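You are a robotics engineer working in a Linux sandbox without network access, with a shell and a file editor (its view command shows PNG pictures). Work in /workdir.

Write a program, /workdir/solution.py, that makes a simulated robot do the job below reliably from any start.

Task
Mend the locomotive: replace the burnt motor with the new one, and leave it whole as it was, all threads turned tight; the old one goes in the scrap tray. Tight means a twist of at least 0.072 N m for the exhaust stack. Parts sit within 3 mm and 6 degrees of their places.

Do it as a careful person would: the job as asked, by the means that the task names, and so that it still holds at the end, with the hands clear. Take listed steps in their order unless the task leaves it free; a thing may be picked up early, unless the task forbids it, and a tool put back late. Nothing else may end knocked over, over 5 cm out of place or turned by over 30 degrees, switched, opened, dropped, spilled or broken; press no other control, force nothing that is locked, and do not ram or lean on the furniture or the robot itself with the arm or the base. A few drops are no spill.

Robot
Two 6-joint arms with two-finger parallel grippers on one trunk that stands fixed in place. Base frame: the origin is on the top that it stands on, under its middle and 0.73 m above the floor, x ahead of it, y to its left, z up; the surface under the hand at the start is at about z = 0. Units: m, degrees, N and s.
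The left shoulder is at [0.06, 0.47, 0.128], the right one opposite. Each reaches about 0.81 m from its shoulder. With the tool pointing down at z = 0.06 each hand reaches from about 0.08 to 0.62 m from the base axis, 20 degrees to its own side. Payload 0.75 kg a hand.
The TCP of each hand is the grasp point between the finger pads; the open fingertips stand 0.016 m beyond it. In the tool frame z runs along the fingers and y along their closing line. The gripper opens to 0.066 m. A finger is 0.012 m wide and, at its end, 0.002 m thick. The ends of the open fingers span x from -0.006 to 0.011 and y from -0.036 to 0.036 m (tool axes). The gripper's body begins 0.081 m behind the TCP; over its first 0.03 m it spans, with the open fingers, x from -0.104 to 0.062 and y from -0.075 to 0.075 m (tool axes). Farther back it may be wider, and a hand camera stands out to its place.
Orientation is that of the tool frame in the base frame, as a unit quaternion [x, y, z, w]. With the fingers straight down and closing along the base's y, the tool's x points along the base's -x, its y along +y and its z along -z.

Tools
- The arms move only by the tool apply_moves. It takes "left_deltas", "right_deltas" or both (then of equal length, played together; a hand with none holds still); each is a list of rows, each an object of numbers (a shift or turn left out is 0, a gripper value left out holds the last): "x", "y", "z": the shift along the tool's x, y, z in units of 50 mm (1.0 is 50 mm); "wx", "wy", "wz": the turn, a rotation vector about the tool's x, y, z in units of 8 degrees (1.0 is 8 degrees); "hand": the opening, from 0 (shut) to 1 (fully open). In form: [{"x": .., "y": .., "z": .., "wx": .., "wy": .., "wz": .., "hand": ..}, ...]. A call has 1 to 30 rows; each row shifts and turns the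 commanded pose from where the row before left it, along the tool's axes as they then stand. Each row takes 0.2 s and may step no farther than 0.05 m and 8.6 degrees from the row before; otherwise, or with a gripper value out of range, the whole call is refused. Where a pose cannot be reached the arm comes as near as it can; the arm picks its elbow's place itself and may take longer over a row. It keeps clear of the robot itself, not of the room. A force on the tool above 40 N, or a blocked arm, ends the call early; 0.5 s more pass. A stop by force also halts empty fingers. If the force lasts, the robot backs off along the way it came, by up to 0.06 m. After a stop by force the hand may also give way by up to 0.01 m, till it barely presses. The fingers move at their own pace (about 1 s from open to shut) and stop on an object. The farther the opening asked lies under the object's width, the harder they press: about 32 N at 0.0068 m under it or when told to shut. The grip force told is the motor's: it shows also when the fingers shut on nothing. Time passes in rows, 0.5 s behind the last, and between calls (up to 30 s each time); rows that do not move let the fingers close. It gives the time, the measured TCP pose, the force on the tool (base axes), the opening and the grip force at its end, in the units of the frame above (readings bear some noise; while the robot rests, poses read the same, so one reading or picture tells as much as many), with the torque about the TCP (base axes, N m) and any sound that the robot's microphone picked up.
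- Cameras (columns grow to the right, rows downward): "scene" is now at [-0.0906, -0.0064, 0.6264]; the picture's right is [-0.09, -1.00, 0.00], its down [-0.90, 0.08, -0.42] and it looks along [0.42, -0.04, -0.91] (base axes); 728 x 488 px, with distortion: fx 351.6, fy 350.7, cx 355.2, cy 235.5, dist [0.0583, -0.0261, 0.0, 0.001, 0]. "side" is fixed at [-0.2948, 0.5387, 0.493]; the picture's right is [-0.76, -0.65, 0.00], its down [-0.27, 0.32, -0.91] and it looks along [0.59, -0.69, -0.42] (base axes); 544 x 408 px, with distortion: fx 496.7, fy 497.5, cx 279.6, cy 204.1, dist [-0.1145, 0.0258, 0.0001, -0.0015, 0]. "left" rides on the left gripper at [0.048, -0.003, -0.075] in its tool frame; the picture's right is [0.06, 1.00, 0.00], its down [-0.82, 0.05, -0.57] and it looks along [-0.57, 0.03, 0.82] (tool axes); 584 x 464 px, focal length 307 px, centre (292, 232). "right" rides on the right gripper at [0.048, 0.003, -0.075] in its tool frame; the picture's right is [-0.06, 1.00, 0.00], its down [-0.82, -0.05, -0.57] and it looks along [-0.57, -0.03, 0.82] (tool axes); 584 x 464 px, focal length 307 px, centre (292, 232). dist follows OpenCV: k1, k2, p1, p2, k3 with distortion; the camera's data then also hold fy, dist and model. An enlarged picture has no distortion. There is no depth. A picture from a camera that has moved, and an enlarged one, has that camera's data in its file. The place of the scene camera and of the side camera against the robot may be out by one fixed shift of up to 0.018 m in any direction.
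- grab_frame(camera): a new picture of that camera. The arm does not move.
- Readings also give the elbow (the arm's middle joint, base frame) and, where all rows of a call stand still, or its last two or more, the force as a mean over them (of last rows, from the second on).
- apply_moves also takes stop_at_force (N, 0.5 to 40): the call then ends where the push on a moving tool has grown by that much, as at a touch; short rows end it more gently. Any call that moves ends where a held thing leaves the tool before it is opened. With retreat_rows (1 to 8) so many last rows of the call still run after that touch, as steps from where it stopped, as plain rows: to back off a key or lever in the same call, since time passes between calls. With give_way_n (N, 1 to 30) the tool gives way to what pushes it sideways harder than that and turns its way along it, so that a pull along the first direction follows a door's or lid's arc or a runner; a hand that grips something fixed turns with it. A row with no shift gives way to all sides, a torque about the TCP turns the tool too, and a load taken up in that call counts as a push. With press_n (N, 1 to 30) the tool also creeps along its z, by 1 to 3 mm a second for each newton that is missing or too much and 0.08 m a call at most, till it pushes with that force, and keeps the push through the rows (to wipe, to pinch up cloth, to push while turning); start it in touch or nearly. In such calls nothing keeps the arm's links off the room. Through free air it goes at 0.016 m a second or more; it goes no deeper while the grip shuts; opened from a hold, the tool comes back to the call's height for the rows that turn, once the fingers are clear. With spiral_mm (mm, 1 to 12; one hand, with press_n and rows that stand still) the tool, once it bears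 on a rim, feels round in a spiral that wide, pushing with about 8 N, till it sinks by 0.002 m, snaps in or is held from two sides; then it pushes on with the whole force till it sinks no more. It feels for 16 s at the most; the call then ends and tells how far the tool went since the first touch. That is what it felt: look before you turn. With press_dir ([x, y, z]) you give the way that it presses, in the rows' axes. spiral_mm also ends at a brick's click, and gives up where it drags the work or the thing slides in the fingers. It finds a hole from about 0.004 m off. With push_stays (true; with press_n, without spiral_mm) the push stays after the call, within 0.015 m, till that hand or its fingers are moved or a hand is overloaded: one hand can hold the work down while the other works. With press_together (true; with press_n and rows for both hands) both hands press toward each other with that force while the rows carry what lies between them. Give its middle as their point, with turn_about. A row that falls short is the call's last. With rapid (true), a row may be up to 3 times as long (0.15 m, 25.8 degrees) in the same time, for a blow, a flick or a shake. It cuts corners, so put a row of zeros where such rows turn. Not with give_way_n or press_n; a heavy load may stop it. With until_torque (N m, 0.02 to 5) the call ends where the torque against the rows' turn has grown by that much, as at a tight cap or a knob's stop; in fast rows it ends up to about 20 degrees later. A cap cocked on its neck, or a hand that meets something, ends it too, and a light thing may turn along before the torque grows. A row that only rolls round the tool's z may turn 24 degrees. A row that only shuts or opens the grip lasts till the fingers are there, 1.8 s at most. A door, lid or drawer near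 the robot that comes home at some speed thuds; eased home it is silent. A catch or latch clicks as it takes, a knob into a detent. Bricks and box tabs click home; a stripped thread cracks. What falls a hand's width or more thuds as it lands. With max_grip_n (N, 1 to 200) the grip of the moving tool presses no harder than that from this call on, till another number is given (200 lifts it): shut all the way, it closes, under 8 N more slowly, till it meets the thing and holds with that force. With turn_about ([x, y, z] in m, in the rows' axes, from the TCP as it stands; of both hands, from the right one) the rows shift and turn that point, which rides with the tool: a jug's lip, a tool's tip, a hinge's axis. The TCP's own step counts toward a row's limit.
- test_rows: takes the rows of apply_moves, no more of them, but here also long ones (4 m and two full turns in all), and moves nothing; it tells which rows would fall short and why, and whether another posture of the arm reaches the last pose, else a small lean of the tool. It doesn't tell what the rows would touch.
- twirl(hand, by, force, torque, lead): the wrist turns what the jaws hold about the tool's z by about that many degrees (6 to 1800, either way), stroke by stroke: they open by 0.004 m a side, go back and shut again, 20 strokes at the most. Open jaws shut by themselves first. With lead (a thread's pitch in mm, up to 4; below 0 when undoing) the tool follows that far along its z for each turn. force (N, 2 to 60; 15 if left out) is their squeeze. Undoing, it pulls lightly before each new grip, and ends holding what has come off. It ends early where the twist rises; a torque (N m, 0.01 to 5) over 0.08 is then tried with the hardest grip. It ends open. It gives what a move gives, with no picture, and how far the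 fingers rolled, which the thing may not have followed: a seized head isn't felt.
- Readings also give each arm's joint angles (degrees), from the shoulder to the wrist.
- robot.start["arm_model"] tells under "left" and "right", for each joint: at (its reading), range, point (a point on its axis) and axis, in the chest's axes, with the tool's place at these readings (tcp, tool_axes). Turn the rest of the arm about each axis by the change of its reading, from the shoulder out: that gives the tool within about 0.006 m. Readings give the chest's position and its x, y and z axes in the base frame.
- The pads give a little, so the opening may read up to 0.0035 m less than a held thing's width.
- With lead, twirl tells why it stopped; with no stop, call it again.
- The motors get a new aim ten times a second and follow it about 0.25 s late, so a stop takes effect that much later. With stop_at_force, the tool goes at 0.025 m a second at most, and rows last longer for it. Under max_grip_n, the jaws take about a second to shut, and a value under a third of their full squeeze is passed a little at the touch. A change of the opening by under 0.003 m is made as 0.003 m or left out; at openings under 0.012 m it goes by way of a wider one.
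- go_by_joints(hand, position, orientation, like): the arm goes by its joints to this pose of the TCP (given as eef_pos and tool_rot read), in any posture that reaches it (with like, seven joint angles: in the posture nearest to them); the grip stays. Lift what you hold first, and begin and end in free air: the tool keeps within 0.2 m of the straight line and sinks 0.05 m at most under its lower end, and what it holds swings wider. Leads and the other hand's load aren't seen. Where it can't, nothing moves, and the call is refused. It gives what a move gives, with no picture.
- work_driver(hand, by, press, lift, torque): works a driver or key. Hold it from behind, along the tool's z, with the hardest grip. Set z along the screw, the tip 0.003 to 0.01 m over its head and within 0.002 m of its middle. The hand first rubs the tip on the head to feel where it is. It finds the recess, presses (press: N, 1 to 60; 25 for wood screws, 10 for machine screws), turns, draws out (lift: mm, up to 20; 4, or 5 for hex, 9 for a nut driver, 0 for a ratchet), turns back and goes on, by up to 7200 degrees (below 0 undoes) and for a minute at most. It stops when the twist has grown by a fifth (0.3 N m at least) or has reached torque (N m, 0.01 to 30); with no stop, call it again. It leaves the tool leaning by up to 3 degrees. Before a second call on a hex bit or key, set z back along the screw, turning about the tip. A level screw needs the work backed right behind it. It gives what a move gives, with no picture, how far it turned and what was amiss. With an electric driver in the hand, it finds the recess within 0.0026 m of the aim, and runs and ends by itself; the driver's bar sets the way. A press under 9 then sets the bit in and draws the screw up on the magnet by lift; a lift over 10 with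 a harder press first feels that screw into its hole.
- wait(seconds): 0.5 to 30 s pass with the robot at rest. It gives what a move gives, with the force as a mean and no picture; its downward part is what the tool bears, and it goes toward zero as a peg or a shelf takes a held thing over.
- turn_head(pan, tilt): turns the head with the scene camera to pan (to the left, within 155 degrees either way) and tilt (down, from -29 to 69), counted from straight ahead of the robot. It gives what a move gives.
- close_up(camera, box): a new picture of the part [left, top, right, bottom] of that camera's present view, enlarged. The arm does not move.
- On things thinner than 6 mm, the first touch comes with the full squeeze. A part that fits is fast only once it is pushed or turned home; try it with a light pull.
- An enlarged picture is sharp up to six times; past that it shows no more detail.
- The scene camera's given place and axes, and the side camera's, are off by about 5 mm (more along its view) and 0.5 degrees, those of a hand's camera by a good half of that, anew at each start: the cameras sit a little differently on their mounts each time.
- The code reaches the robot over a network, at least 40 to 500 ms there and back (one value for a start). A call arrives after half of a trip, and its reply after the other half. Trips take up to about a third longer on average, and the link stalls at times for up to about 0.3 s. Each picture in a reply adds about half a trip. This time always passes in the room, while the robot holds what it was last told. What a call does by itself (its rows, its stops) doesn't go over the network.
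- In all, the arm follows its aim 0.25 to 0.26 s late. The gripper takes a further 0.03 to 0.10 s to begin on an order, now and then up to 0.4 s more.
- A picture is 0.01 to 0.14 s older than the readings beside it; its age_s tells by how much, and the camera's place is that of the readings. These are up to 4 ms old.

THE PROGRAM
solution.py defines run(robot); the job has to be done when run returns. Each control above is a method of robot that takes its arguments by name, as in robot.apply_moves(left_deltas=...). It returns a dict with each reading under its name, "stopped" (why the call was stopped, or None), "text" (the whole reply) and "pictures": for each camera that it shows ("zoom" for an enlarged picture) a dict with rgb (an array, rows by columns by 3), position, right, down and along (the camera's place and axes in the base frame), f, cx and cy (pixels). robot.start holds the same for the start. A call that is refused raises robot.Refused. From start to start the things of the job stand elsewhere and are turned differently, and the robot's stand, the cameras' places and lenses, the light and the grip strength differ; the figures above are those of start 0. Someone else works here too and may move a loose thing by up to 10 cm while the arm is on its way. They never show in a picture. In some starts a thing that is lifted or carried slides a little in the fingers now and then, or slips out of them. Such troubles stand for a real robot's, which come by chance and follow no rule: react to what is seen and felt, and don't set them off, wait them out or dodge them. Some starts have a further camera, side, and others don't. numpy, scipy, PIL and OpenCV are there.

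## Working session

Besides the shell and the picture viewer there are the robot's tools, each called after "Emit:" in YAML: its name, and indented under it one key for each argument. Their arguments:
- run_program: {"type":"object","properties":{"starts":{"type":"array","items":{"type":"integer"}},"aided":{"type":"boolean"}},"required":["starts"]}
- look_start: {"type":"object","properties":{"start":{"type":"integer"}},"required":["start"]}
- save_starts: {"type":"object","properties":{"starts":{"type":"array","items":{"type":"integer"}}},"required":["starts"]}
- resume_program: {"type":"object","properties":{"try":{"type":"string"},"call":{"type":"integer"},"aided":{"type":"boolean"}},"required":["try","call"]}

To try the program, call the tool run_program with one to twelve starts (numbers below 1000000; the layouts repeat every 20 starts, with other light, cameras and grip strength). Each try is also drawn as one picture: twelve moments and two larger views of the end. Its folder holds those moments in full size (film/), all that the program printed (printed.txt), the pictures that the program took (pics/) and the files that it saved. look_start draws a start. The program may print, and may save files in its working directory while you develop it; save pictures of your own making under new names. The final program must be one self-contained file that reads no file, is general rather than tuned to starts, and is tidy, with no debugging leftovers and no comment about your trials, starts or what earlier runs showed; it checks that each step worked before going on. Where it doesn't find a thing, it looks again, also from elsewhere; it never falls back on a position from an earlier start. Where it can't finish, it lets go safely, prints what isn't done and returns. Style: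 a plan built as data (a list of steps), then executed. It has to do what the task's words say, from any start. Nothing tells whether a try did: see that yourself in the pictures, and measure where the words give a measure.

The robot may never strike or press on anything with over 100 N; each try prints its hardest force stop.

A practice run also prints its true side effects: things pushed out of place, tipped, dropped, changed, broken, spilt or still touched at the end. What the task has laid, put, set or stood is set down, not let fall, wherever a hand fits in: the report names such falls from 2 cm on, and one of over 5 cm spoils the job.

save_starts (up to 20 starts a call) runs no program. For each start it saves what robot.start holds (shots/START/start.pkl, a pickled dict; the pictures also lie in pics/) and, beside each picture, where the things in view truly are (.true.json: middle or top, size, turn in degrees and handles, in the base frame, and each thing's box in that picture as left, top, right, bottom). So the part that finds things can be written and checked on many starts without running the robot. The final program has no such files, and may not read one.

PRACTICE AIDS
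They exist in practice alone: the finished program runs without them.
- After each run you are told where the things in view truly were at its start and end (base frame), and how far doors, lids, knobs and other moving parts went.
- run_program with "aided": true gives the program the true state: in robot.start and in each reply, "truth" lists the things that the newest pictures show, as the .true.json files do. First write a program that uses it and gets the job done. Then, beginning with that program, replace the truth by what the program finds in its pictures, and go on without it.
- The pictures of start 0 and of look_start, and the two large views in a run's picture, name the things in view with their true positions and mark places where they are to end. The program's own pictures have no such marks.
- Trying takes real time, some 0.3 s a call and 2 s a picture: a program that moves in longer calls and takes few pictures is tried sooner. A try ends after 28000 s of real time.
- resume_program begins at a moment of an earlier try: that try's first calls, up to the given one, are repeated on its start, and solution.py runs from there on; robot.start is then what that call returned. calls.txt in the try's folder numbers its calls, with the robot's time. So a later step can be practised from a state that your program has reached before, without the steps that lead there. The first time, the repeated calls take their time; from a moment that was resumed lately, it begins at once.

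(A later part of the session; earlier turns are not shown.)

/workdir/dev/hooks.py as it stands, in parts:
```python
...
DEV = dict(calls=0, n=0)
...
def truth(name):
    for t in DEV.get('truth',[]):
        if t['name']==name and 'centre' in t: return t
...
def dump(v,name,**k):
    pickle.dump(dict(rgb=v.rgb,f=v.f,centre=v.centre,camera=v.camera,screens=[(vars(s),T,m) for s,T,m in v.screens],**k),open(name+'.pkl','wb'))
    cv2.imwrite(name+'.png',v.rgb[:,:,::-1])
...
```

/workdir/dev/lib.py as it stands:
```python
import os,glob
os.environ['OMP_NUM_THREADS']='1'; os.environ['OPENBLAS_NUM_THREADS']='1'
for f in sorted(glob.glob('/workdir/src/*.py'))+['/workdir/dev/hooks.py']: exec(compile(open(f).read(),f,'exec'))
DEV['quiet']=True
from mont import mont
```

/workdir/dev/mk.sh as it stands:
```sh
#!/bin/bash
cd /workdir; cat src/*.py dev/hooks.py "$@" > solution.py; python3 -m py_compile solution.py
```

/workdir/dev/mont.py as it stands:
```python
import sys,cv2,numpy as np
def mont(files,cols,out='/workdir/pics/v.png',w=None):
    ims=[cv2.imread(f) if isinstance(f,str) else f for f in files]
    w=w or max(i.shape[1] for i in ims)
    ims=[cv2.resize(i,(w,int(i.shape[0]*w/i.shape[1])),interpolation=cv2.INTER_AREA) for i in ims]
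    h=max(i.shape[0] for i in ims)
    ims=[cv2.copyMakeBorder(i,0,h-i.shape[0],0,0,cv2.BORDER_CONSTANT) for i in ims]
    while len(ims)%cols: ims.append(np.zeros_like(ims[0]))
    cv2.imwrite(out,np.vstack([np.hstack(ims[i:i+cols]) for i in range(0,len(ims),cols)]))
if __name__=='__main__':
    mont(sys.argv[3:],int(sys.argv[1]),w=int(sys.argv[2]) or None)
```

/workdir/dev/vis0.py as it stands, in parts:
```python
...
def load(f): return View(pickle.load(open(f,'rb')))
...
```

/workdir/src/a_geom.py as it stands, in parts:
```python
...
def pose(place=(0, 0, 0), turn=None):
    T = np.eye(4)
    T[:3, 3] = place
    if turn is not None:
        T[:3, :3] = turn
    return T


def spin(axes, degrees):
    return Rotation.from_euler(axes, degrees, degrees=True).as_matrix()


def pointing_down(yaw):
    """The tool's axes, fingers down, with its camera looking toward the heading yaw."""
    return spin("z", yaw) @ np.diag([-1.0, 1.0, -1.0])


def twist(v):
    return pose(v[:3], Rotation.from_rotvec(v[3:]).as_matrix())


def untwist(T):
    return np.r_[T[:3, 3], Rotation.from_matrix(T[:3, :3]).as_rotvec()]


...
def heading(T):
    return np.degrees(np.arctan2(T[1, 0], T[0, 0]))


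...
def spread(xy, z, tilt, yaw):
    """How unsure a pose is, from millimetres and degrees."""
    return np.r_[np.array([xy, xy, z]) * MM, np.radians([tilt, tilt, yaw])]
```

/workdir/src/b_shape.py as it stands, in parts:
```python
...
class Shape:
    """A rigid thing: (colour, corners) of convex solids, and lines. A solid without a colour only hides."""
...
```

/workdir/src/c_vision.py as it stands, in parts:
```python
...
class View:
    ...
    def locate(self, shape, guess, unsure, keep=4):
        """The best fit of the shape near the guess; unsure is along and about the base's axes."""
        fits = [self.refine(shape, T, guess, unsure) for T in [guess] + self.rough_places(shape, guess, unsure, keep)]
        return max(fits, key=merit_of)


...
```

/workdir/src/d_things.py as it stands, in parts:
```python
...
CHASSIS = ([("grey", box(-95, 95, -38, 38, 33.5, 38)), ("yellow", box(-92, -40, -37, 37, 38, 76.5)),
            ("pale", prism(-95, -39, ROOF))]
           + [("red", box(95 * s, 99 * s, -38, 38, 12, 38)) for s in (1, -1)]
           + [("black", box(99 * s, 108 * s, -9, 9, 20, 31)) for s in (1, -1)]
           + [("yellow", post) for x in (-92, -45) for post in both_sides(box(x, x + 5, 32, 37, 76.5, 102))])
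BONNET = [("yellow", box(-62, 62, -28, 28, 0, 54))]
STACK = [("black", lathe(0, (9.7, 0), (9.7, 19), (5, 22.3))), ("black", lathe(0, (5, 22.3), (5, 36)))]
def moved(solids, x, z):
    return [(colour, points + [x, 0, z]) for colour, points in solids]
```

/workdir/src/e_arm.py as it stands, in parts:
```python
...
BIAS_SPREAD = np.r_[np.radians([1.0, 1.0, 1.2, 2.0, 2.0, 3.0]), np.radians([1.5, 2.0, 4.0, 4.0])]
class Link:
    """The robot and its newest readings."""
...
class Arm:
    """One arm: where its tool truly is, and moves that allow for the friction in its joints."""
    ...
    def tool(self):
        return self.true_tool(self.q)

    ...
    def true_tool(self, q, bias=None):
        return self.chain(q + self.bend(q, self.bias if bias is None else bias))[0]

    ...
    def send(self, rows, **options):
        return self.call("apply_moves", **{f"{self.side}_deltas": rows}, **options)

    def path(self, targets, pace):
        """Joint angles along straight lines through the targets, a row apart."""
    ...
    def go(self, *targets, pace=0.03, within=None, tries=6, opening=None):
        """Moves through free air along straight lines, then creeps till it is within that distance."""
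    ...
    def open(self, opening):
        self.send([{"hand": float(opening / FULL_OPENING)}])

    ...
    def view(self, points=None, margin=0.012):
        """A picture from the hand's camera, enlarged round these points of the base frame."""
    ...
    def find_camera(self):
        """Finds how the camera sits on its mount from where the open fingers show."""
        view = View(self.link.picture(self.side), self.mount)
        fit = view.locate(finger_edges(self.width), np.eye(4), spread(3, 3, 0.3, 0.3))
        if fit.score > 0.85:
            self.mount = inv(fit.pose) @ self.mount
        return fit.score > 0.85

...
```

Emit:
run_program:
  starts: [12]
  aided: true

```text
start 12: the program crashed; ended at 47 s after 29 calls; force stops 0; side effects: none; picture: runs/007_start12/film.png
truly, at the start (base frame, m): diesel locomotive middle [0.234, -0.039, 0.056], turned -114.0 degrees; new motor middle [0.306, 0.227, 0.017], turned -90.0 degrees; engine bonnet middle [0.223, -0.063, 0.065], turned -114.0 degrees; exhaust stack middle [0.206, -0.101, 0.11], turned -114.0 degrees; scrap tray top [0.294, -0.304, 0.004], turned -112.0 degrees; scrap tray middle [0.294, -0.304, 0.013], turned -112.0 degrees; motor rest middle [0.306, 0.22, 0.005], turned -90.0 degrees; locomotive leaflet middle [0.624, -0.107, 0.133], turned -88.0 degrees
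truly, at the end (base frame, m): diesel locomotive middle [0.234, -0.039, 0.056], turned -114.0 degrees; new motor middle [0.306, 0.227, 0.017], turned -90.0 degrees; engine bonnet middle [0.223, -0.063, 0.065], turned -114.0 degrees; exhaust stack middle [0.206, -0.101, 0.11], turned -114.0 degrees; scrap tray top [0.294, -0.304, 0.004], turned -112.0 degrees; scrap tray middle [0.294, -0.304, 0.013], turned -112.0 degrees; motor rest middle [0.306, 0.22, 0.005], turned -90.0 degrees; locomotive leaflet middle [0.624, -0.107, 0.133], turned -88.0 degrees
[0] /workdir/runs/007_start12 True
[1]   L001  s=0.99 c=1.00 v=1.00 d=[ 1.1  0.7 -0.4 -0.1 -0.1 -0. ] 0.3s
[1] True [ 46.7   2.8 -75.  -35.   -0.1  93.4]
[4]    go right calls 3 err [ 0.5  0.2  0.8  0.  -0.  -0. ]
[5]   L002  s=0.96 c=0.84 v=0.61 d=[-8.1 -6.4  1.9 -0.5  1.7 -3.3] 0.4s
[5] [ 231.5  -29.     1.9   -0.5    1.7 -117.3] [ 229.2  -41.8   -0.    -0.     0.  -117.3] [ 0.   -0.03  0.14 -0.36  1.63  0.   -0.03  0.12 -0.   -0.  ]
[12]    go right calls 7 err [-0.6 -1.1 -1.1  0.2 -0.1  0.2]
[13]   L003  s=0.93 c=0.81 v=0.54 d=[-0.4 -3.4 -0.2 -0.8  0.3 -0. ] 0.4s
[13] [ 226.3  -39.9   -0.3   -0.8    0.3 -117.4] [ 225.7  -42.5   -0.1   -0.3    0.1 -113.1] [ 0.   -0.32  0.46 -0.8   1.69 -4.25 -0.24  0.7   0.29  1.38]
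[20]    go right calls 7 err [-0.6 -0.   0.8  0.1 -0.3  0. ]
[21]   L004  s=0.87 c=0.92 v=0.52 d=[ 1.2  2.5  0.2 -0.2 -0.4  0. ] 0.3s
[21] [ 227.5  -44.6    0.1   -0.6   -0.3 -113.1] [ 229.   -45.4    0.    -0.4   -0.2 -113.7] [-0.   -0.44  0.69 -0.98  1.53 -3.62 -0.35  0.75 -0.08  0.77]
[28]    go right calls 7 err [-1.5  0.7  0.7 -0.  -0.1  0.7]
[29]   L005  s=0.94 c=0.89 v=0.53 d=[-2.3 -2.8  0.2  0.2  0.5 -0. ] 0.3s
[29] [ 227.3  -42.2    0.3   -0.2    0.3 -113.7] [ 227.9  -42.     0.2   -0.2    0.2 -113.9] [-0.   -0.44  0.42 -1.03  1.7  -3.46  0.15  0.65  0.99  1.31]
Traceback (most recent call last):
  File "solution.py", line 687, in run
    a.go(B,within=0.001)
    ~~~~^^^^^^^^^^^^^^^^
  File "solution.py", line 675, in _go2
    n=DEV['calls']; _go(self,*targets,**k); d=pr(inv(targets[-1])@self.tool)
                    ~~~^^^^^^^^^^^^^^^^^^^
  File "solution.py", line 570, in go
    stopped = self.follow(self.path(targets, pace), opening=opening)
                          ~~~~~~~~~^^^^^^^^^^^^^^^
  File "solution.py", line 526, in path
    raise Trouble(f"the {self.side} hand cannot reach that far")
<run_path>.Trouble: the right hand cannot reach that far
```

```bash
cd /workdir; cut -c1-330 runs/007_start12/printed.txt
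```

```text
[0] /workdir/runs/007_start12 True
[1]   L001  s=0.99 c=1.00 v=1.00 d=[ 1.1  0.7 -0.4 -0.1 -0.1 -0. ] 0.3s
[1] True [ 46.7   2.8 -75.  -35.   -0.1  93.4]
[4]    go right calls 3 err [ 0.5  0.2  0.8  0.  -0.  -0. ]
[5]   L002  s=0.96 c=0.84 v=0.61 d=[-8.1 -6.4  1.9 -0.5  1.7 -3.3] 0.4s
[5] [ 231.5  -29.     1.9   -0.5    1.7 -117.3] [ 229.2  -41.8   -0.    -0.     0.  -117.3] [ 0.   -0.03  0.14 -0.36  1.63  0.   -0.03  0.12 -0.   -0.  ]
[12]    go right calls 7 err [-0.6 -1.1 -1.1  0.2 -0.1  0.2]
[13]   L003  s=0.93 c=0.81 v=0.54 d=[-0.4 -3.4 -0.2 -0.8  0.3 -0. ] 0.4s
[13] [ 226.3  -39.9   -0.3   -0.8    0.3 -117.4] [ 225.7  -42.5   -0.1   -0.3    0.1 -113.1] [ 0.   -0.32  0.46 -0.8   1.69 -4.25 -0.24  0.7   0.29  1.38]
[20]    go right calls 7 err [-0.6 -0.   0.8  0.1 -0.3  0. ]
[21]   L004  s=0.87 c=0.92 v=0.52 d=[ 1.2  2.5  0.2 -0.2 -0.4  0. ] 0.3s
[21] [ 227.5  -44.6    0.1   -0.6   -0.3 -113.1] [ 229.   -45.4    0.    -0.4   -0.2 -113.7] [-0.   -0.44  0.69 -0.98  1.53 -3.62 -0.35  0.75 -0.08  0.77]
[28]    go right calls 7 err [-1.5  0.7  0.7 -0.  -0.1  0.7]
[29]   L005  s=0.94 c=0.89 v=0.53 d=[-2.3 -2.8  0.2  0.2  0.5 -0. ] 0.3s
[29] [ 227.3  -42.2    0.3   -0.2    0.3 -113.7] [ 227.9  -42.     0.2   -0.2    0.2 -113.9] [-0.   -0.44  0.42 -1.03  1.7  -3.46  0.15  0.65  0.99  1.31]
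Traceback (most recent call last):
  File "solution.py", line 687, in run
    a.go(B,within=0.001)
    ~~~~^^^^^^^^^^^^^^^^
  File "solution.py", line 675, in _go2
    n=DEV['calls']; _go(self,*targets,**k); d=pr(inv(targets[-1])@self.tool)
                    ~~~^^^^^^^^^^^^^^^^^^^
  File "solution.py", line 570, in go
    stopped = self.follow(self.path(targets, pace), opening=opening)
                          ~~~~~~~~~^^^^^^^^^^^^^^^
  File "solution.py", line 526, in path
    raise Trouble(f"the {self.side} hand cannot reach that far")
<run_path>.Trouble: the right hand cannot reach that far
```

```bash
cd /workdir/dev; cat > x2.py <<'E'
def run(robot):
    link=Link(robot); a=Arm(link,'right'); DEV['truth']=robot.start['truth']
    L=truth('diesel locomotive'); TL=pose(L['centre'][:2]+[0],spin('z',L['yaw']))
    LOCO=Shape(CHASSIS+moved(BONNET,26,38)+moved(STACK,68,92))
    a.find_camera(); DEV['quiet']=True
    un=spread(15,10,2.5,4); D=np.degrees
    f0=Arm.follow
    def fol(self,path,**k):
        q0=self.q.copy(); l0=self.aim-self.q; r=f0(self,path,**k)
        if abs(path[-1]-q0).max()<0.05: print('  want',D(path[-1]-q0),'got',D(self.q-q0),'lag0',D(l0),'lag',D(self.lag_seen))
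        return r
    l1=Arm.learn
    def learn(self,*x): self.lag_seen=self.aim-self.q; l1(self,*x)
    Arm.follow=fol; Arm.learn=learn
    S=[]; T0=TL
    for i,(yaw,z,x) in enumerate([(180,.2,.03),(150,.2,.03),(120,.2,.03),(90,.2,.03),(60,.2,.03),(90,.2,.03),(120,.2,.03),(150,.2,.03),(180,.2,.03),(210,.2,.03),(240,.2,.03),(270,.2,.03),(300,.2,.03),(270,.2,.03),(240,.2,.03),(210,.2,.03),(180,.2,.03),(180,.16,.06),(180,.25,.06),(180,.16,0)]):
        B=T0@pose([x,0,z],pointing_down(yaw))
        a.go(B,within=0.0004 if i<4 else 0.003)
        a.send([{'x':0.}]*3)
        v=a.view(); f=v.locate(LOCO,TL,un); un=spread(5,4,1,2); TL=f.pose
        S.append((a.q,inv(a.tool@a.mount)@f.pose,f.score,a['ft_force']))
    pickle.dump((S,a.mount,robot.start),open('sight.pkl','wb'))
E
./mk.sh dev/x2.py
```

```text
(no output)
```

Emit:
run_program:
  starts: [12]
  aided: true

```text
start 12: the program ran to its end; ended at 115 s after 86 calls; force stops 0; side effects: none; picture: runs/008_start12/film.png
truly, at the start (base frame, m): diesel locomotive middle [0.234, -0.039, 0.056], turned -114.0 degrees; new motor middle [0.306, 0.227, 0.017], turned -90.0 degrees; engine bonnet middle [0.223, -0.063, 0.065], turned -114.0 degrees; exhaust stack middle [0.206, -0.101, 0.11], turned -114.0 degrees; scrap tray top [0.294, -0.304, 0.004], turned -112.0 degrees; scrap tray middle [0.294, -0.304, 0.013], turned -112.0 degrees; motor rest middle [0.306, 0.22, 0.005], turned -90.0 degrees; locomotive leaflet middle [0.624, -0.107, 0.133], turned -88.0 degrees
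truly, at the end (base frame, m): diesel locomotive middle [0.234, -0.039, 0.056], turned -114.0 degrees; new motor middle [0.306, 0.227, 0.017], turned -90.0 degrees; engine bonnet middle [0.223, -0.063, 0.065], turned -114.0 degrees; exhaust stack middle [0.206, -0.101, 0.11], turned -114.0 degrees; scrap tray top [0.294, -0.304, 0.004], turned -112.0 degrees; scrap tray middle [0.294, -0.304, 0.013], turned -112.0 degrees; motor rest middle [0.306, 0.22, 0.005], turned -90.0 degrees; locomotive leaflet middle [0.624, -0.107, 0.133], turned -88.0 degrees
] lag0 [-0.17 -1.83  0.29  0.4  -0.29  0.02] lag [-0.31 -1.7  -0.26  0.56 -0.06  0.07]
  want [ 0.17  0.13  0.21 -0.23 -0.38  0.05] got [ 0.16 -0.01  0.53 -0.17 -0.9   0.27] lag0 [-0.31 -1.7  -0.26  0.56 -0.06  0.07] lag [ 0.02  0.56  0.12  0.11 -0.16 -0.16]
  want [ 0.01  0.14 -0.32 -0.06  0.52 -0.22] got [ 0.08  0.82 -1.16 -0.31  1.44 -0.73] lag0 [ 0.02  0.56  0.12  0.11 -0.16 -0.16] lag [-0.04 -0.    0.27  0.37 -0.47 -0.11]
  want [-0.06 -0.69  0.84  0.25 -0.93  0.51] got [ 0.04 -0.92  1.41  0.31 -1.6   0.98] lag0 [-0.04 -0.    0.27  0.37 -0.47 -0.11] lag [-0.41 -1.88  0.39  0.71 -0.41 -0.12]
  want [-0.1   0.23 -0.57 -0.06  0.67 -0.48] got [-0.07 -0.07 -0.03 -0.13  0.2  -0.43] lag0 [-0.41 -1.88  0.39  0.71 -0.41 -0.12] lag [-0.46  0.47 -0.84  0.4   0.68 -0.63]
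  want [-0.03  0.3  -0.54  0.07  0.48 -0.04] got [-0.04  0.22 -0.53  0.09  0.44 -0.04] lag0 [-0.46  0.47 -0.84  0.4   0.68 -0.63] lag [-0.45  0.67 -0.88  0.74  0.72 -0.64]
[33]    go right calls 7 err [ 0.   0.  -0.6 -0.1  0.   0. ]
[36]    go right calls 1 err [-0.7 -0.7  1.6  1.  -0.1  0.1]
[39]    go right calls 1 err [-0.6 -0.3 -0.2  0.3  0.2 -0.2]
[42]    go right calls 1 err [ 0.9 -0.2 -0.2  0.  -0.3  0.2]
[45]    go right calls 1 err [ 0.2  0.2 -1.7 -0.1  0.3 -0. ]
[48]    go right calls 1 err [-0.8 -0.6  1.5 -0.  -0.2 -0. ]
[51]    go right calls 1 err [ 0.5  0.8 -1.3 -0.1  0.2  0.2]
[54]    go right calls 1 err [ 0.1 -0.8  2.1  0.2  0.2  0. ]
  want [ 0.1   0.13  0.4  -0.23 -0.57  0.2 ] got [-0.03  0.17  0.8  -0.41 -1.28  0.09] lag0 [-0.36 -1.86  0.07  0.35 -0.24 -0.45] lag [ 0.09  0.14  0.36  0.18 -0.29  0.14]
  want [ 0.13 -0.04 -0.4   0.19  0.71  0.11] got [ 0.42 -0.05 -0.55  0.05  0.97  0.42] lag0 [ 0.09  0.14  0.36  0.18 -0.29  0.14] lag [-0.19 -1.88 -0.18  0.67  0.21 -0.17]
[59]    go right calls 3 err [-1.8  0.5 -0.9 -0.1  0.1  0. ]
[62]    go right calls 1 err [ 0.2 -0.6  0.6  0.5 -0.2 -0.1]
[65]    go right calls 1 err [ 1.3  1.3 -1.8 -0.2  0.5  0.1]
[68]    go right calls 1 err [-0.7 -1.3  0.8  0.1 -0.3  0.3]
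[71]    go right calls 1 err [ 0.4  0.6  0.1 -0.   0.5 -0.5]
[74]    go right calls 1 err [-0.3  0.8  0.6 -0.3 -0.3  0.4]
[77]    go right calls 1 err [ 0.3 -0.9 -0.1  0.1 -0.1 -0.4]
[80]    go right calls 1 err [ 1.4  1.1  1.1 -0.1  0.5  0.2]
  want [ 0.09 -0.03  0.5   0.1  -0.13  0.42] got [ 0.14  0.15  0.67  0.1  -0.47  0.7 ] lag0 [-0.34  0.15 -0.12  0.16 -0.56 -0.25] lag [-0.08 -0.02  0.35  0.56 -0.21 -0.02]
[84]    go right calls 2 err [-0.6  0.4  2.3 -0.  -0.   0.2]
```

```bash
cd /workdir; grep -v "go right" runs/008_start12/printed.txt | head -24 | sed 's/  */ /g'; cat > dev/t12.py <<'E'
from lib import *
import sys
S,mount,start=pickle.load(open(sys.argv[1],'rb'))
class R: pass
R.start=start; a=Arm(Link(R),'right'); a.mount=mount
T0=a.true_tool(S[0][0])@mount@S[0][1]
for freecam in (0,1):
    def res(x,show=False):
        st=pose([T0[0,3]+x[10],T0[1,3]+x[11],0],spin('z',heading(T0)+np.degrees(x[12]))); C=twist(x[13:19])@mount; r=[]
        for q,T,s,F in S:
            e=untwist(inv(st)@a.true_tool(q,x[:10])@C@T); r.append(e/spread(.4,.4,.15,.15))
            if show: print(np.degrees(q).round(0),round(s,2),np.r_[e[:3]*1000,np.degrees(e[3:])])
        return np.concatenate(r+[x[:10]/BIAS_SPREAD,x[13:19]/(spread(3,3,.3,.3) if freecam else spread(.01,.01,.01,.01))])
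    s=least_squares(res,np.zeros(19)); res(s.x,freecam); print('cost',s.cost,np.degrees(s.x[:10]),s.x[13:16]*1000,np.degrees(s.x[16:]))
E
cd dev; python3 t12.py ../runs/008_start12/sight.pkl
```

```text
[1] L001 s=0.99 c=1.00 v=1.00 d=[ 1.1 0.7 -0.4 -0.1 -0.1 -0. ] 0.3s
 want [-0.36 -0.59 -0.21 0.31 0.44 -0.29] got [-0.61 -0.25 -0.72 0.13 1.16 -0.55] lag0 [-0.16 0.41 -0.66 0.31 0.09 -0.49] lag [-0.31 -1.93 -0.16 0.37 0.08 -0.23]
 want [ 0.25 -0.34 0.51 0.18 -0.71 0.26] got [ 0.39 -0.23 0.8 -0.04 -0.81 0.33] lag0 [-0.31 -1.93 -0.16 0.37 0.08 -0.23] lag [-0.05 -2.03 0.45 0.58 -0.52 0.1 ]
 want [-0.14 -0.1 -0.29 0.21 0.1 -0.07] got [-0.3 -0.14 -0.64 0.37 0.51 -0.24] lag0 [-0.05 -2.03 0.45 0.58 -0.52 0.1 ] lag [-0.3 -1.99 -0.1 0.45 -0.26 -0.1 ]
 want [ 0.16 0.04 0.35 -0.16 -0.41 0.17] got [ 0.13 -0.04 0.67 -0.29 -0.84 0.14] lag0 [-0.3 -1.99 -0.1 0.45 -0.26 -0.1 ] lag [ 0.13 0.19 0.47 0.2 -0.5 0.31]
 want [ 0.02 0.08 -0.32 0.13 0.43 0.04] got [ 0.27 0.19 -0.47 -0.03 0.44 0.37] lag0 [ 0.13 0.19 0.47 0.2 -0.5 0.31] lag [-0.12 0.2 -0.27 0.74 0.16 -0.02]
 want [-0.25 -0.12 0.15 0.16 -0.01 -0.33] got [-0.07 -0.14 0.38 0.27 0.14 -0.07] lag0 [-0.12 0.2 -0.27 0.74 0.16 -0.02] lag [-0.46 -1.88 0.36 0.66 0.02 -0.65]
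 want [0.03 0.06 0.09 0.12 0.25 0.39] got [-0.07 -0.08 0.41 0.47 0.37 0.54] lag0 [-0.43 0.27 -0.34 0.39 -0.25 0.19] lag [-0.33 0.41 0.13 0.42 0.3 0.04]
 want [ 0.1 0.14 -0.32 -0.35 -0.11 -0.15] got [ 0.06 0.29 -0.4 -0.53 -0.33 -0.08] lag0 [-0.33 0.41 0.13 0.42 0.3 0.04] lag [-0. 0.38 -0.58 0.22 -0.12 -0.49]
 want [ 0.04 -0.15 0.09 0.18 0.21 -0.07] got [ 0.15 -0.04 -0.02 0.23 0.85 -0.32] lag0 [-0. 0.38 -0.58 0.22 -0.12 -0.49] lag [-0.11 -1.83 0.29 0.54 -0.12 -0.24]
 want [-0.11 -0.12 0.11 -0.06 -0.64 0.25] got [-0.2 -0.25 0.16 -0.26 -1.03 0.52] lag0 [-0.11 -1.83 0.29 0.54 -0.12 -0.24] lag [-0.39 -1.82 0.28 0.38 -0.36 -0.03]
 want [ 0.09 0.13 -0.06 0.21 0.4 -0.27] got [ 0.09 0.06 -0.13 0.44 0.43 -0.28] lag0 [-0.39 -1.82 0.28 0.38 -0.36 -0.03] lag [-0.04 0.34 -0.41 0.51 0.24 -0.5 ]
 want [ 0.01 0.07 0.07 -0.23 -0.04 0.01] got [-0.04 0.02 0.49 -0.16 -0.49 -0.29] lag0 [-0.04 0.34 -0.41 0.51 0.24 -0.5 ] lag [ 0.01 0.39 -0.09 0.07 0.07 -0.2 ]
 want [-0.01 -0.22 0.65 0.04 -0.78 -0.05] got [ 0.04 -0.02 0.47 0.1 -0.66 -0.07] lag0 [-0.04 0.14 -0.18 0.5 -0.09 -0.08] lag [-0.1 -1.8 0.73 0.44 -0.84 -0.53]
 want [-0.05 -0.2 0.17 -0.06 -0.13 0.02] got [-0.08 -0.23 0.55 -0.26 -0.56 -0.19] lag0 [-0.1 -1.8 0.73 0.44 -0.84 -0.53] lag [-0.36 -1.89 0.36 0.26 -0.41 -0.32]
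 want [ 0.02 0.03 -0.37 0.21 0.44 0.21] got [-0.05 0.01 -0.5 0.21 0.58 0.17] lag0 [-0.36 -1.89 0.36 0.26 -0.41 -0.32] lag [-0.28 0.25 -0.31 0.65 0.11 -0.03]
 want [ 0.08 0.02 0.13 -0. -0.14 0.04] got [ 0.03 0.12 -0.06 0.1 -0.01 0.14] lag0 [-0.28 0.25 -0.31 0.65 0.11 -0.03] lag [ 0.01 0.14 0.63 0.55 -0.64 -0.14]
 want [-0.19 -0.08 -0.39 0.13 0.38 0.15] got [-0.36 -0.22 -0.6 0.36 0.77 0.11] lag0 [-0.17 -1.83 0.29 0.4 -0.29 0.02] lag [-0.31 -1.7 -0.26 0.56 -0.06 0.07]
 want [ 0.17 0.13 0.21 -0.23 -0.38 0.05] got [ 0.16 -0.01 0.53 -0.17 -0.9 0.27] lag0 [-0.31 -1.7 -0.26 0.56 -0.06 0.07] lag [ 0.02 0.56 0.12 0.11 -0.16 -0.16]
 want [ 0.01 0.14 -0.32 -0.06 0.52 -0.22] got [ 0.08 0.82 -1.16 -0.31 1.44 -0.73] lag0 [ 0.02 0.56 0.12 0.11 -0.16 -0.16] lag [-0.04 -0. 0.27 0.37 -0.47 -0.11]
 want [-0.06 -0.69 0.84 0.25 -0.93 0.51] got [ 0.04 -0.92 1.41 0.31 -1.6 0.98] lag0 [-0.04 -0. 0.27 0.37 -0.47 -0.11] lag [-0.41 -1.88 0.39 0.71 -0.41 -0.12]
 want [-0.1 0.23 -0.57 -0.06 0.67 -0.48] got [-0.07 -0.07 -0.03 -0.13 0.2 -0.43] lag0 [-0.41 -1.88 0.39 0.71 -0.41 -0.12] lag [-0.46 0.47 -0.84 0.4 0.68 -0.63]
 want [-0.03 0.3 -0.54 0.07 0.48 -0.04] got [-0.04 0.22 -0.53 0.09 0.44 -0.04] lag0 [-0.46 0.47 -0.84 0.4 0.68 -0.63] lag [-0.45 0.67 -0.88 0.74 0.72 -0.64]
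 want [ 0.1 0.13 0.4 -0.23 -0.57 0.2 ] got [-0.03 0.17 0.8 -0.41 -1.28 0.09] lag0 [-0.36 -1.86 0.07 0.35 -0.24 -0.45] lag [ 0.09 0.14 0.36 0.18 -0.29 0.14]
cost 313.41820896712017 [ 0.    0.19 -0.5  -0.63  2.06 -2.55  0.11  0.76  4.82 -0.64] [-0.02  0.    0.  ] [-0.01 -0.09 -0.  ]
[68. 15. 76.  0. 90.  2.] 0.96 [-0.6   0.46  0.03  0.21  0.23  0.03]
[68. 15. 76. -0. 89. 32.] 0.98 [ 0.39 -0.11 -0.04 -0.04 -0.17 -0.04]
[68. 15. 75.  0. 90. 62.] 0.88 [-0.25 -0.05 -0.06 -0.09  0.11  0.13]
[68. 15. 76.  0. 89. 92.] 0.92 [ 0.   -0.16 -0.34 -0.02  0.04  0.05]
[ 68.  15.  75.   0.  90. 122.] 0.85 [-0.12 -0.06 -0.19 -0.09 -0.02  0.02]
[68. 15. 75.  0. 90. 92.] 0.92 [-0.24 -0.14 -0.19 -0.08  0.07  0.15]
[68. 15. 76. -0. 89. 63.] 0.88 [-0.18  0.24 -0.23  0.05 -0.01 -0.07]
[68. 15. 75.  0. 90. 32.] 0.98 [ 0.2  -0.36  0.32 -0.12 -0.15 -0.04]
[68. 15. 76. -0. 89.  2.] 0.96 [ 0.08  0.05  0.49 -0.08 -0.07 -0.02]
[ 68.  15.  75.  -0.  90. -28.] 0.97 [ 0.34 -0.14  0.19 -0.05 -0.11  0.04]
[ 68.  15.  76.  -0.  89. -58.] 0.95 [-0.24  0.04  0.06  0.03  0.13 -0.09]
[ 68.  15.  75.  -0.  90. -88.] 0.93 [ 0.17 -0.04 -0.24  0.07 -0.04 -0.06]
[  68.   15.   76.    0.   89. -118.] 0.98 [ 0.52 -0.21 -0.11  0.01 -0.2  -0.08]
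[ 68.  15.  75.  -1.  90. -88.] 0.96 [-0.04  0.02 -0.15  0.01  0.02 -0.04]
[ 68.  15.  76.   0.  89. -58.] 0.94 [-0.37 -0.04 -0.16  0.06  0.14  0.01]
[ 68.  15.  75.  -0.  90. -28.] 0.97 [ 0.17 -0.15  0.08 -0.06 -0.16  0.06]
[68. 15. 76.  0. 89.  2.] 0.96 [0.1  0.38 0.08 0.11 0.1  0.02]
[68. 10. 91. -0. 80.  2.] 0.94 [ 0.13  0.35  0.14  0.05 -0.08  0.01]
[68.  9. 74.  0. 97.  3.] 0.95 [ 0.05 -0.15  0.22 -0.07  0.03 -0.04]
[68. 22. 73.  0. 85.  2.] 0.95 [-0.11  0.06  0.08  0.14  0.16 -0.03]
cost 23.04269456594312 [-0.   -0.07  0.23 -0.65  2.05 -2.63 -0.11  0.07  0.31 -0.33] [-1.14  0.09 -0.06] [-0.03 -0.4  -0.03]
```

```bash
cd /workdir; ls . src dev runs; cat src/a_geom.py src/b_shape.py
```

```text
.:
__pycache__
dev
ls_starts.py
pics
runs
shots
solution.py
src
start0

dev:
base0.py
e1.py
e2.py
e3.py
ext.pkl
geo.py
hooks.py
kin0.py
lib.py
mk.sh
mont.py
t1.py
t10.py
t11.py
t12.py
t2.py
t3.py
t4.py
t5.py
t6.py
t7.py
t8.py
t9.py
vis0.py
x1.py
x2.py

runs:
002_start2
003_start12
004_start12
005_start1
005_start12
005_start18
005_start7
006_start12
006_start18
006_start7
007_start12
008_start12

src:
a_geom.py
b_shape.py
c_vision.py
d_things.py
e_arm.py
"""Mends the toy locomotive: strips it, swaps the motor and builds it up again.

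Things are found by fitting wire models to the pictures. Lengths are in metres and angles in
degrees, except that the models are drawn in millimetres and joints are held in radians.
"""
from collections import namedtuple

import cv2
import numpy as np
from numpy.linalg import inv, norm
from scipy.optimize import least_squares
from scipy.spatial import ConvexHull
from scipy.spatial.transform import Rotation

MM = 0.001


class Trouble(Exception):
    """A step did not work."""


# ---------------------------------------------------------------------------------- poses

def pose(place=(0, 0, 0), turn=None):
    T = np.eye(4)
    T[:3, 3] = place
    if turn is not None:
        T[:3, :3] = turn
    return T


def spin(axes, degrees):
    return Rotation.from_euler(axes, degrees, degrees=True).as_matrix()


def pointing_down(yaw):
    """The tool's axes, fingers down, with its camera looking toward the heading yaw."""
    return spin("z", yaw) @ np.diag([-1.0, 1.0, -1.0])


def twist(v):
    return pose(v[:3], Rotation.from_rotvec(v[3:]).as_matrix())


def untwist(T):
    return np.r_[T[:3, 3], Rotation.from_matrix(T[:3, :3]).as_rotvec()]


def carry(T, points):
    return np.asarray(points, float) @ T[:3, :3].T + T[:3, 3]


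def shifted(T, x=0.0, y=0.0, z=0.0):
    return pose([x, y, z]) @ T


def heading(T):
    return np.degrees(np.arctan2(T[1, 0], T[0, 0]))


def wrap(degrees):
    return (degrees + 180) % 360 - 180


def gap(A, B):
    """The distance and the angle between two poses."""
    v = untwist(inv(A) @ B)
    return norm(v[:3]), np.degrees(norm(v[3:]))


def blend(A, B, t):
    turn = Rotation.from_matrix(A[:3, :3].T @ B[:3, :3]).as_rotvec()
    return pose(A[:3, 3] + t * (B[:3, 3] - A[:3, 3]), A[:3, :3] @ Rotation.from_rotvec(t * turn).as_matrix())


def spread(xy, z, tilt, yaw):
    """How unsure a pose is, from millimetres and degrees."""
    return np.r_[np.array([xy, xy, z]) * MM, np.radians([tilt, tilt, yaw])]


# --------------------------------------------------------------------------------- models

def box(x0, x1, y0, y1, z0, z1):
    return np.array([[x, y, z] for x in (x0, x1) for y in (y0, y1) for z in (z0, z1)], float)


def lathe(x, *rings, sides=24):
    """An upright solid of revolution at x, from (radius, z) rings."""
    a = np.arange(sides) * 2 * np.pi / sides
    return np.vstack([np.c_[x + r * np.cos(a), r * np.sin(a), np.full(sides, z)] for r, z in rings])


def prism(x0, x1, outline):
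    return np.array([[x, y, z] for x in (x0, x1) for y, z in outline], float)


def both_sides(points):
    return [points, points * [1, -1, 1]]


class Shape:
    """A rigid thing: (colour, corners) of convex solids, and lines. A solid without a colour only hides."""

    def __init__(self, solids, lines=()):
        self.corners = np.vstack([points for _, points in solids] + list(lines)) * MM
        planes, edges, first, base = [], [], [], 0
        facets, paint = [np.zeros((0, 3, 3))], []
        for colour, points in solids:
            hull = ConvexHull(points * MM)
            _, kept, face = np.unique(np.round(hull.equations * [1, 1, 1, 100], 4) + 0.0, axis=0,
                                      return_index=True, return_inverse=True)
            face = face.ravel() + len(planes)
            first.append(len(planes))
            planes.extend(hull.equations[kept])
            if colour:
                facets.append(hull.points[hull.simplices])
                paint += [colour] * len(face)
                edges += [(*np.delete(hull.simplices[i], j) + base, face[i], face[k])
                          for (i, j), k in np.ndenumerate(hull.neighbors) if k > i and face[k] != face[i]]
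            base += len(points)
        for points in lines:
            edges += [(base + i, base + i + 1, -1, -1) for i in range(len(points) - 1)]
            base += len(points)
        self.planes, self.first = np.reshape(planes, (-1, 4)), first
        self.edges = np.array(edges, int).reshape(-1, 4)
        normals = np.vstack([self.planes[:, :3], [0, 0, 0]])
        self.sharp = (normals[self.edges[:, 2]] * normals[self.edges[:, 3]]).sum(1) < np.cos(np.radians(28))
        self.facets, self.paint = np.vstack(facets), np.array(paint)
        self.middle = (self.corners.min(0) + self.corners.max(0)) / 2

    def hides(self, eye, points, margin=-0.15 * MM):
        """Which of the points lie behind the shape, seen from the eye."""
        if not self.first:
            return np.zeros(len(points), bool)
        height = self.planes[:, :3] @ eye + self.planes[:, 3] - margin
        rate = (points - eye) @ self.planes[:, :3].T + 1e-12
        t = -height / rate
        enter = np.maximum.reduceat(np.where(rate < 0, t, 0), self.first, axis=1)
        leave = np.minimum.reduceat(np.where(rate > 0, t, 1), self.first, axis=1)
        return (np.maximum(enter, 0) < np.minimum(leave, 1)).any(1)

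    def edge_points(self, eye, step):
        """Points and directions on the edges that face the eye, about step radians apart."""
        front = np.r_[self.planes[:, :3] @ eye + self.planes[:, 3] > 0, True]
        a, b = front[self.edges[:, 2]], front[self.edges[:, 3]]
        edges = self.edges[(a != b) | (a & b & self.sharp)]
        A, B = self.corners[edges[:, 0]], self.corners[edges[:, 1]]
        length = norm(unit(A - eye) - unit(B - eye), axis=1) / step + 1e-9
        ends = np.cumsum(length)
        u = np.arange(0.5, length.sum())
        k = np.searchsorted(ends, u)
        return B[k] + (A - B)[k] * ((ends[k] - u) / length[k])[:, None], unit(B - A)[k]

    def face_points(self, count):
        """Points strewn over the faces, with their colours."""
        rng = np.random.default_rng(0)
        area = norm(np.cross(self.facets[:, 1] - self.facets[:, 0], self.facets[:, 2] - self.facets[:, 0]), axis=1)
        k = rng.choice(len(area), count, p=area / area.sum())
        return np.einsum("ij,ijk->ik", rng.dirichlet([1, 1, 1], count), self.facets[k]), self.paint[k]


def unit(v):
    return v / (norm(v, axis=-1, keepdims=True) + 1e-12)
```

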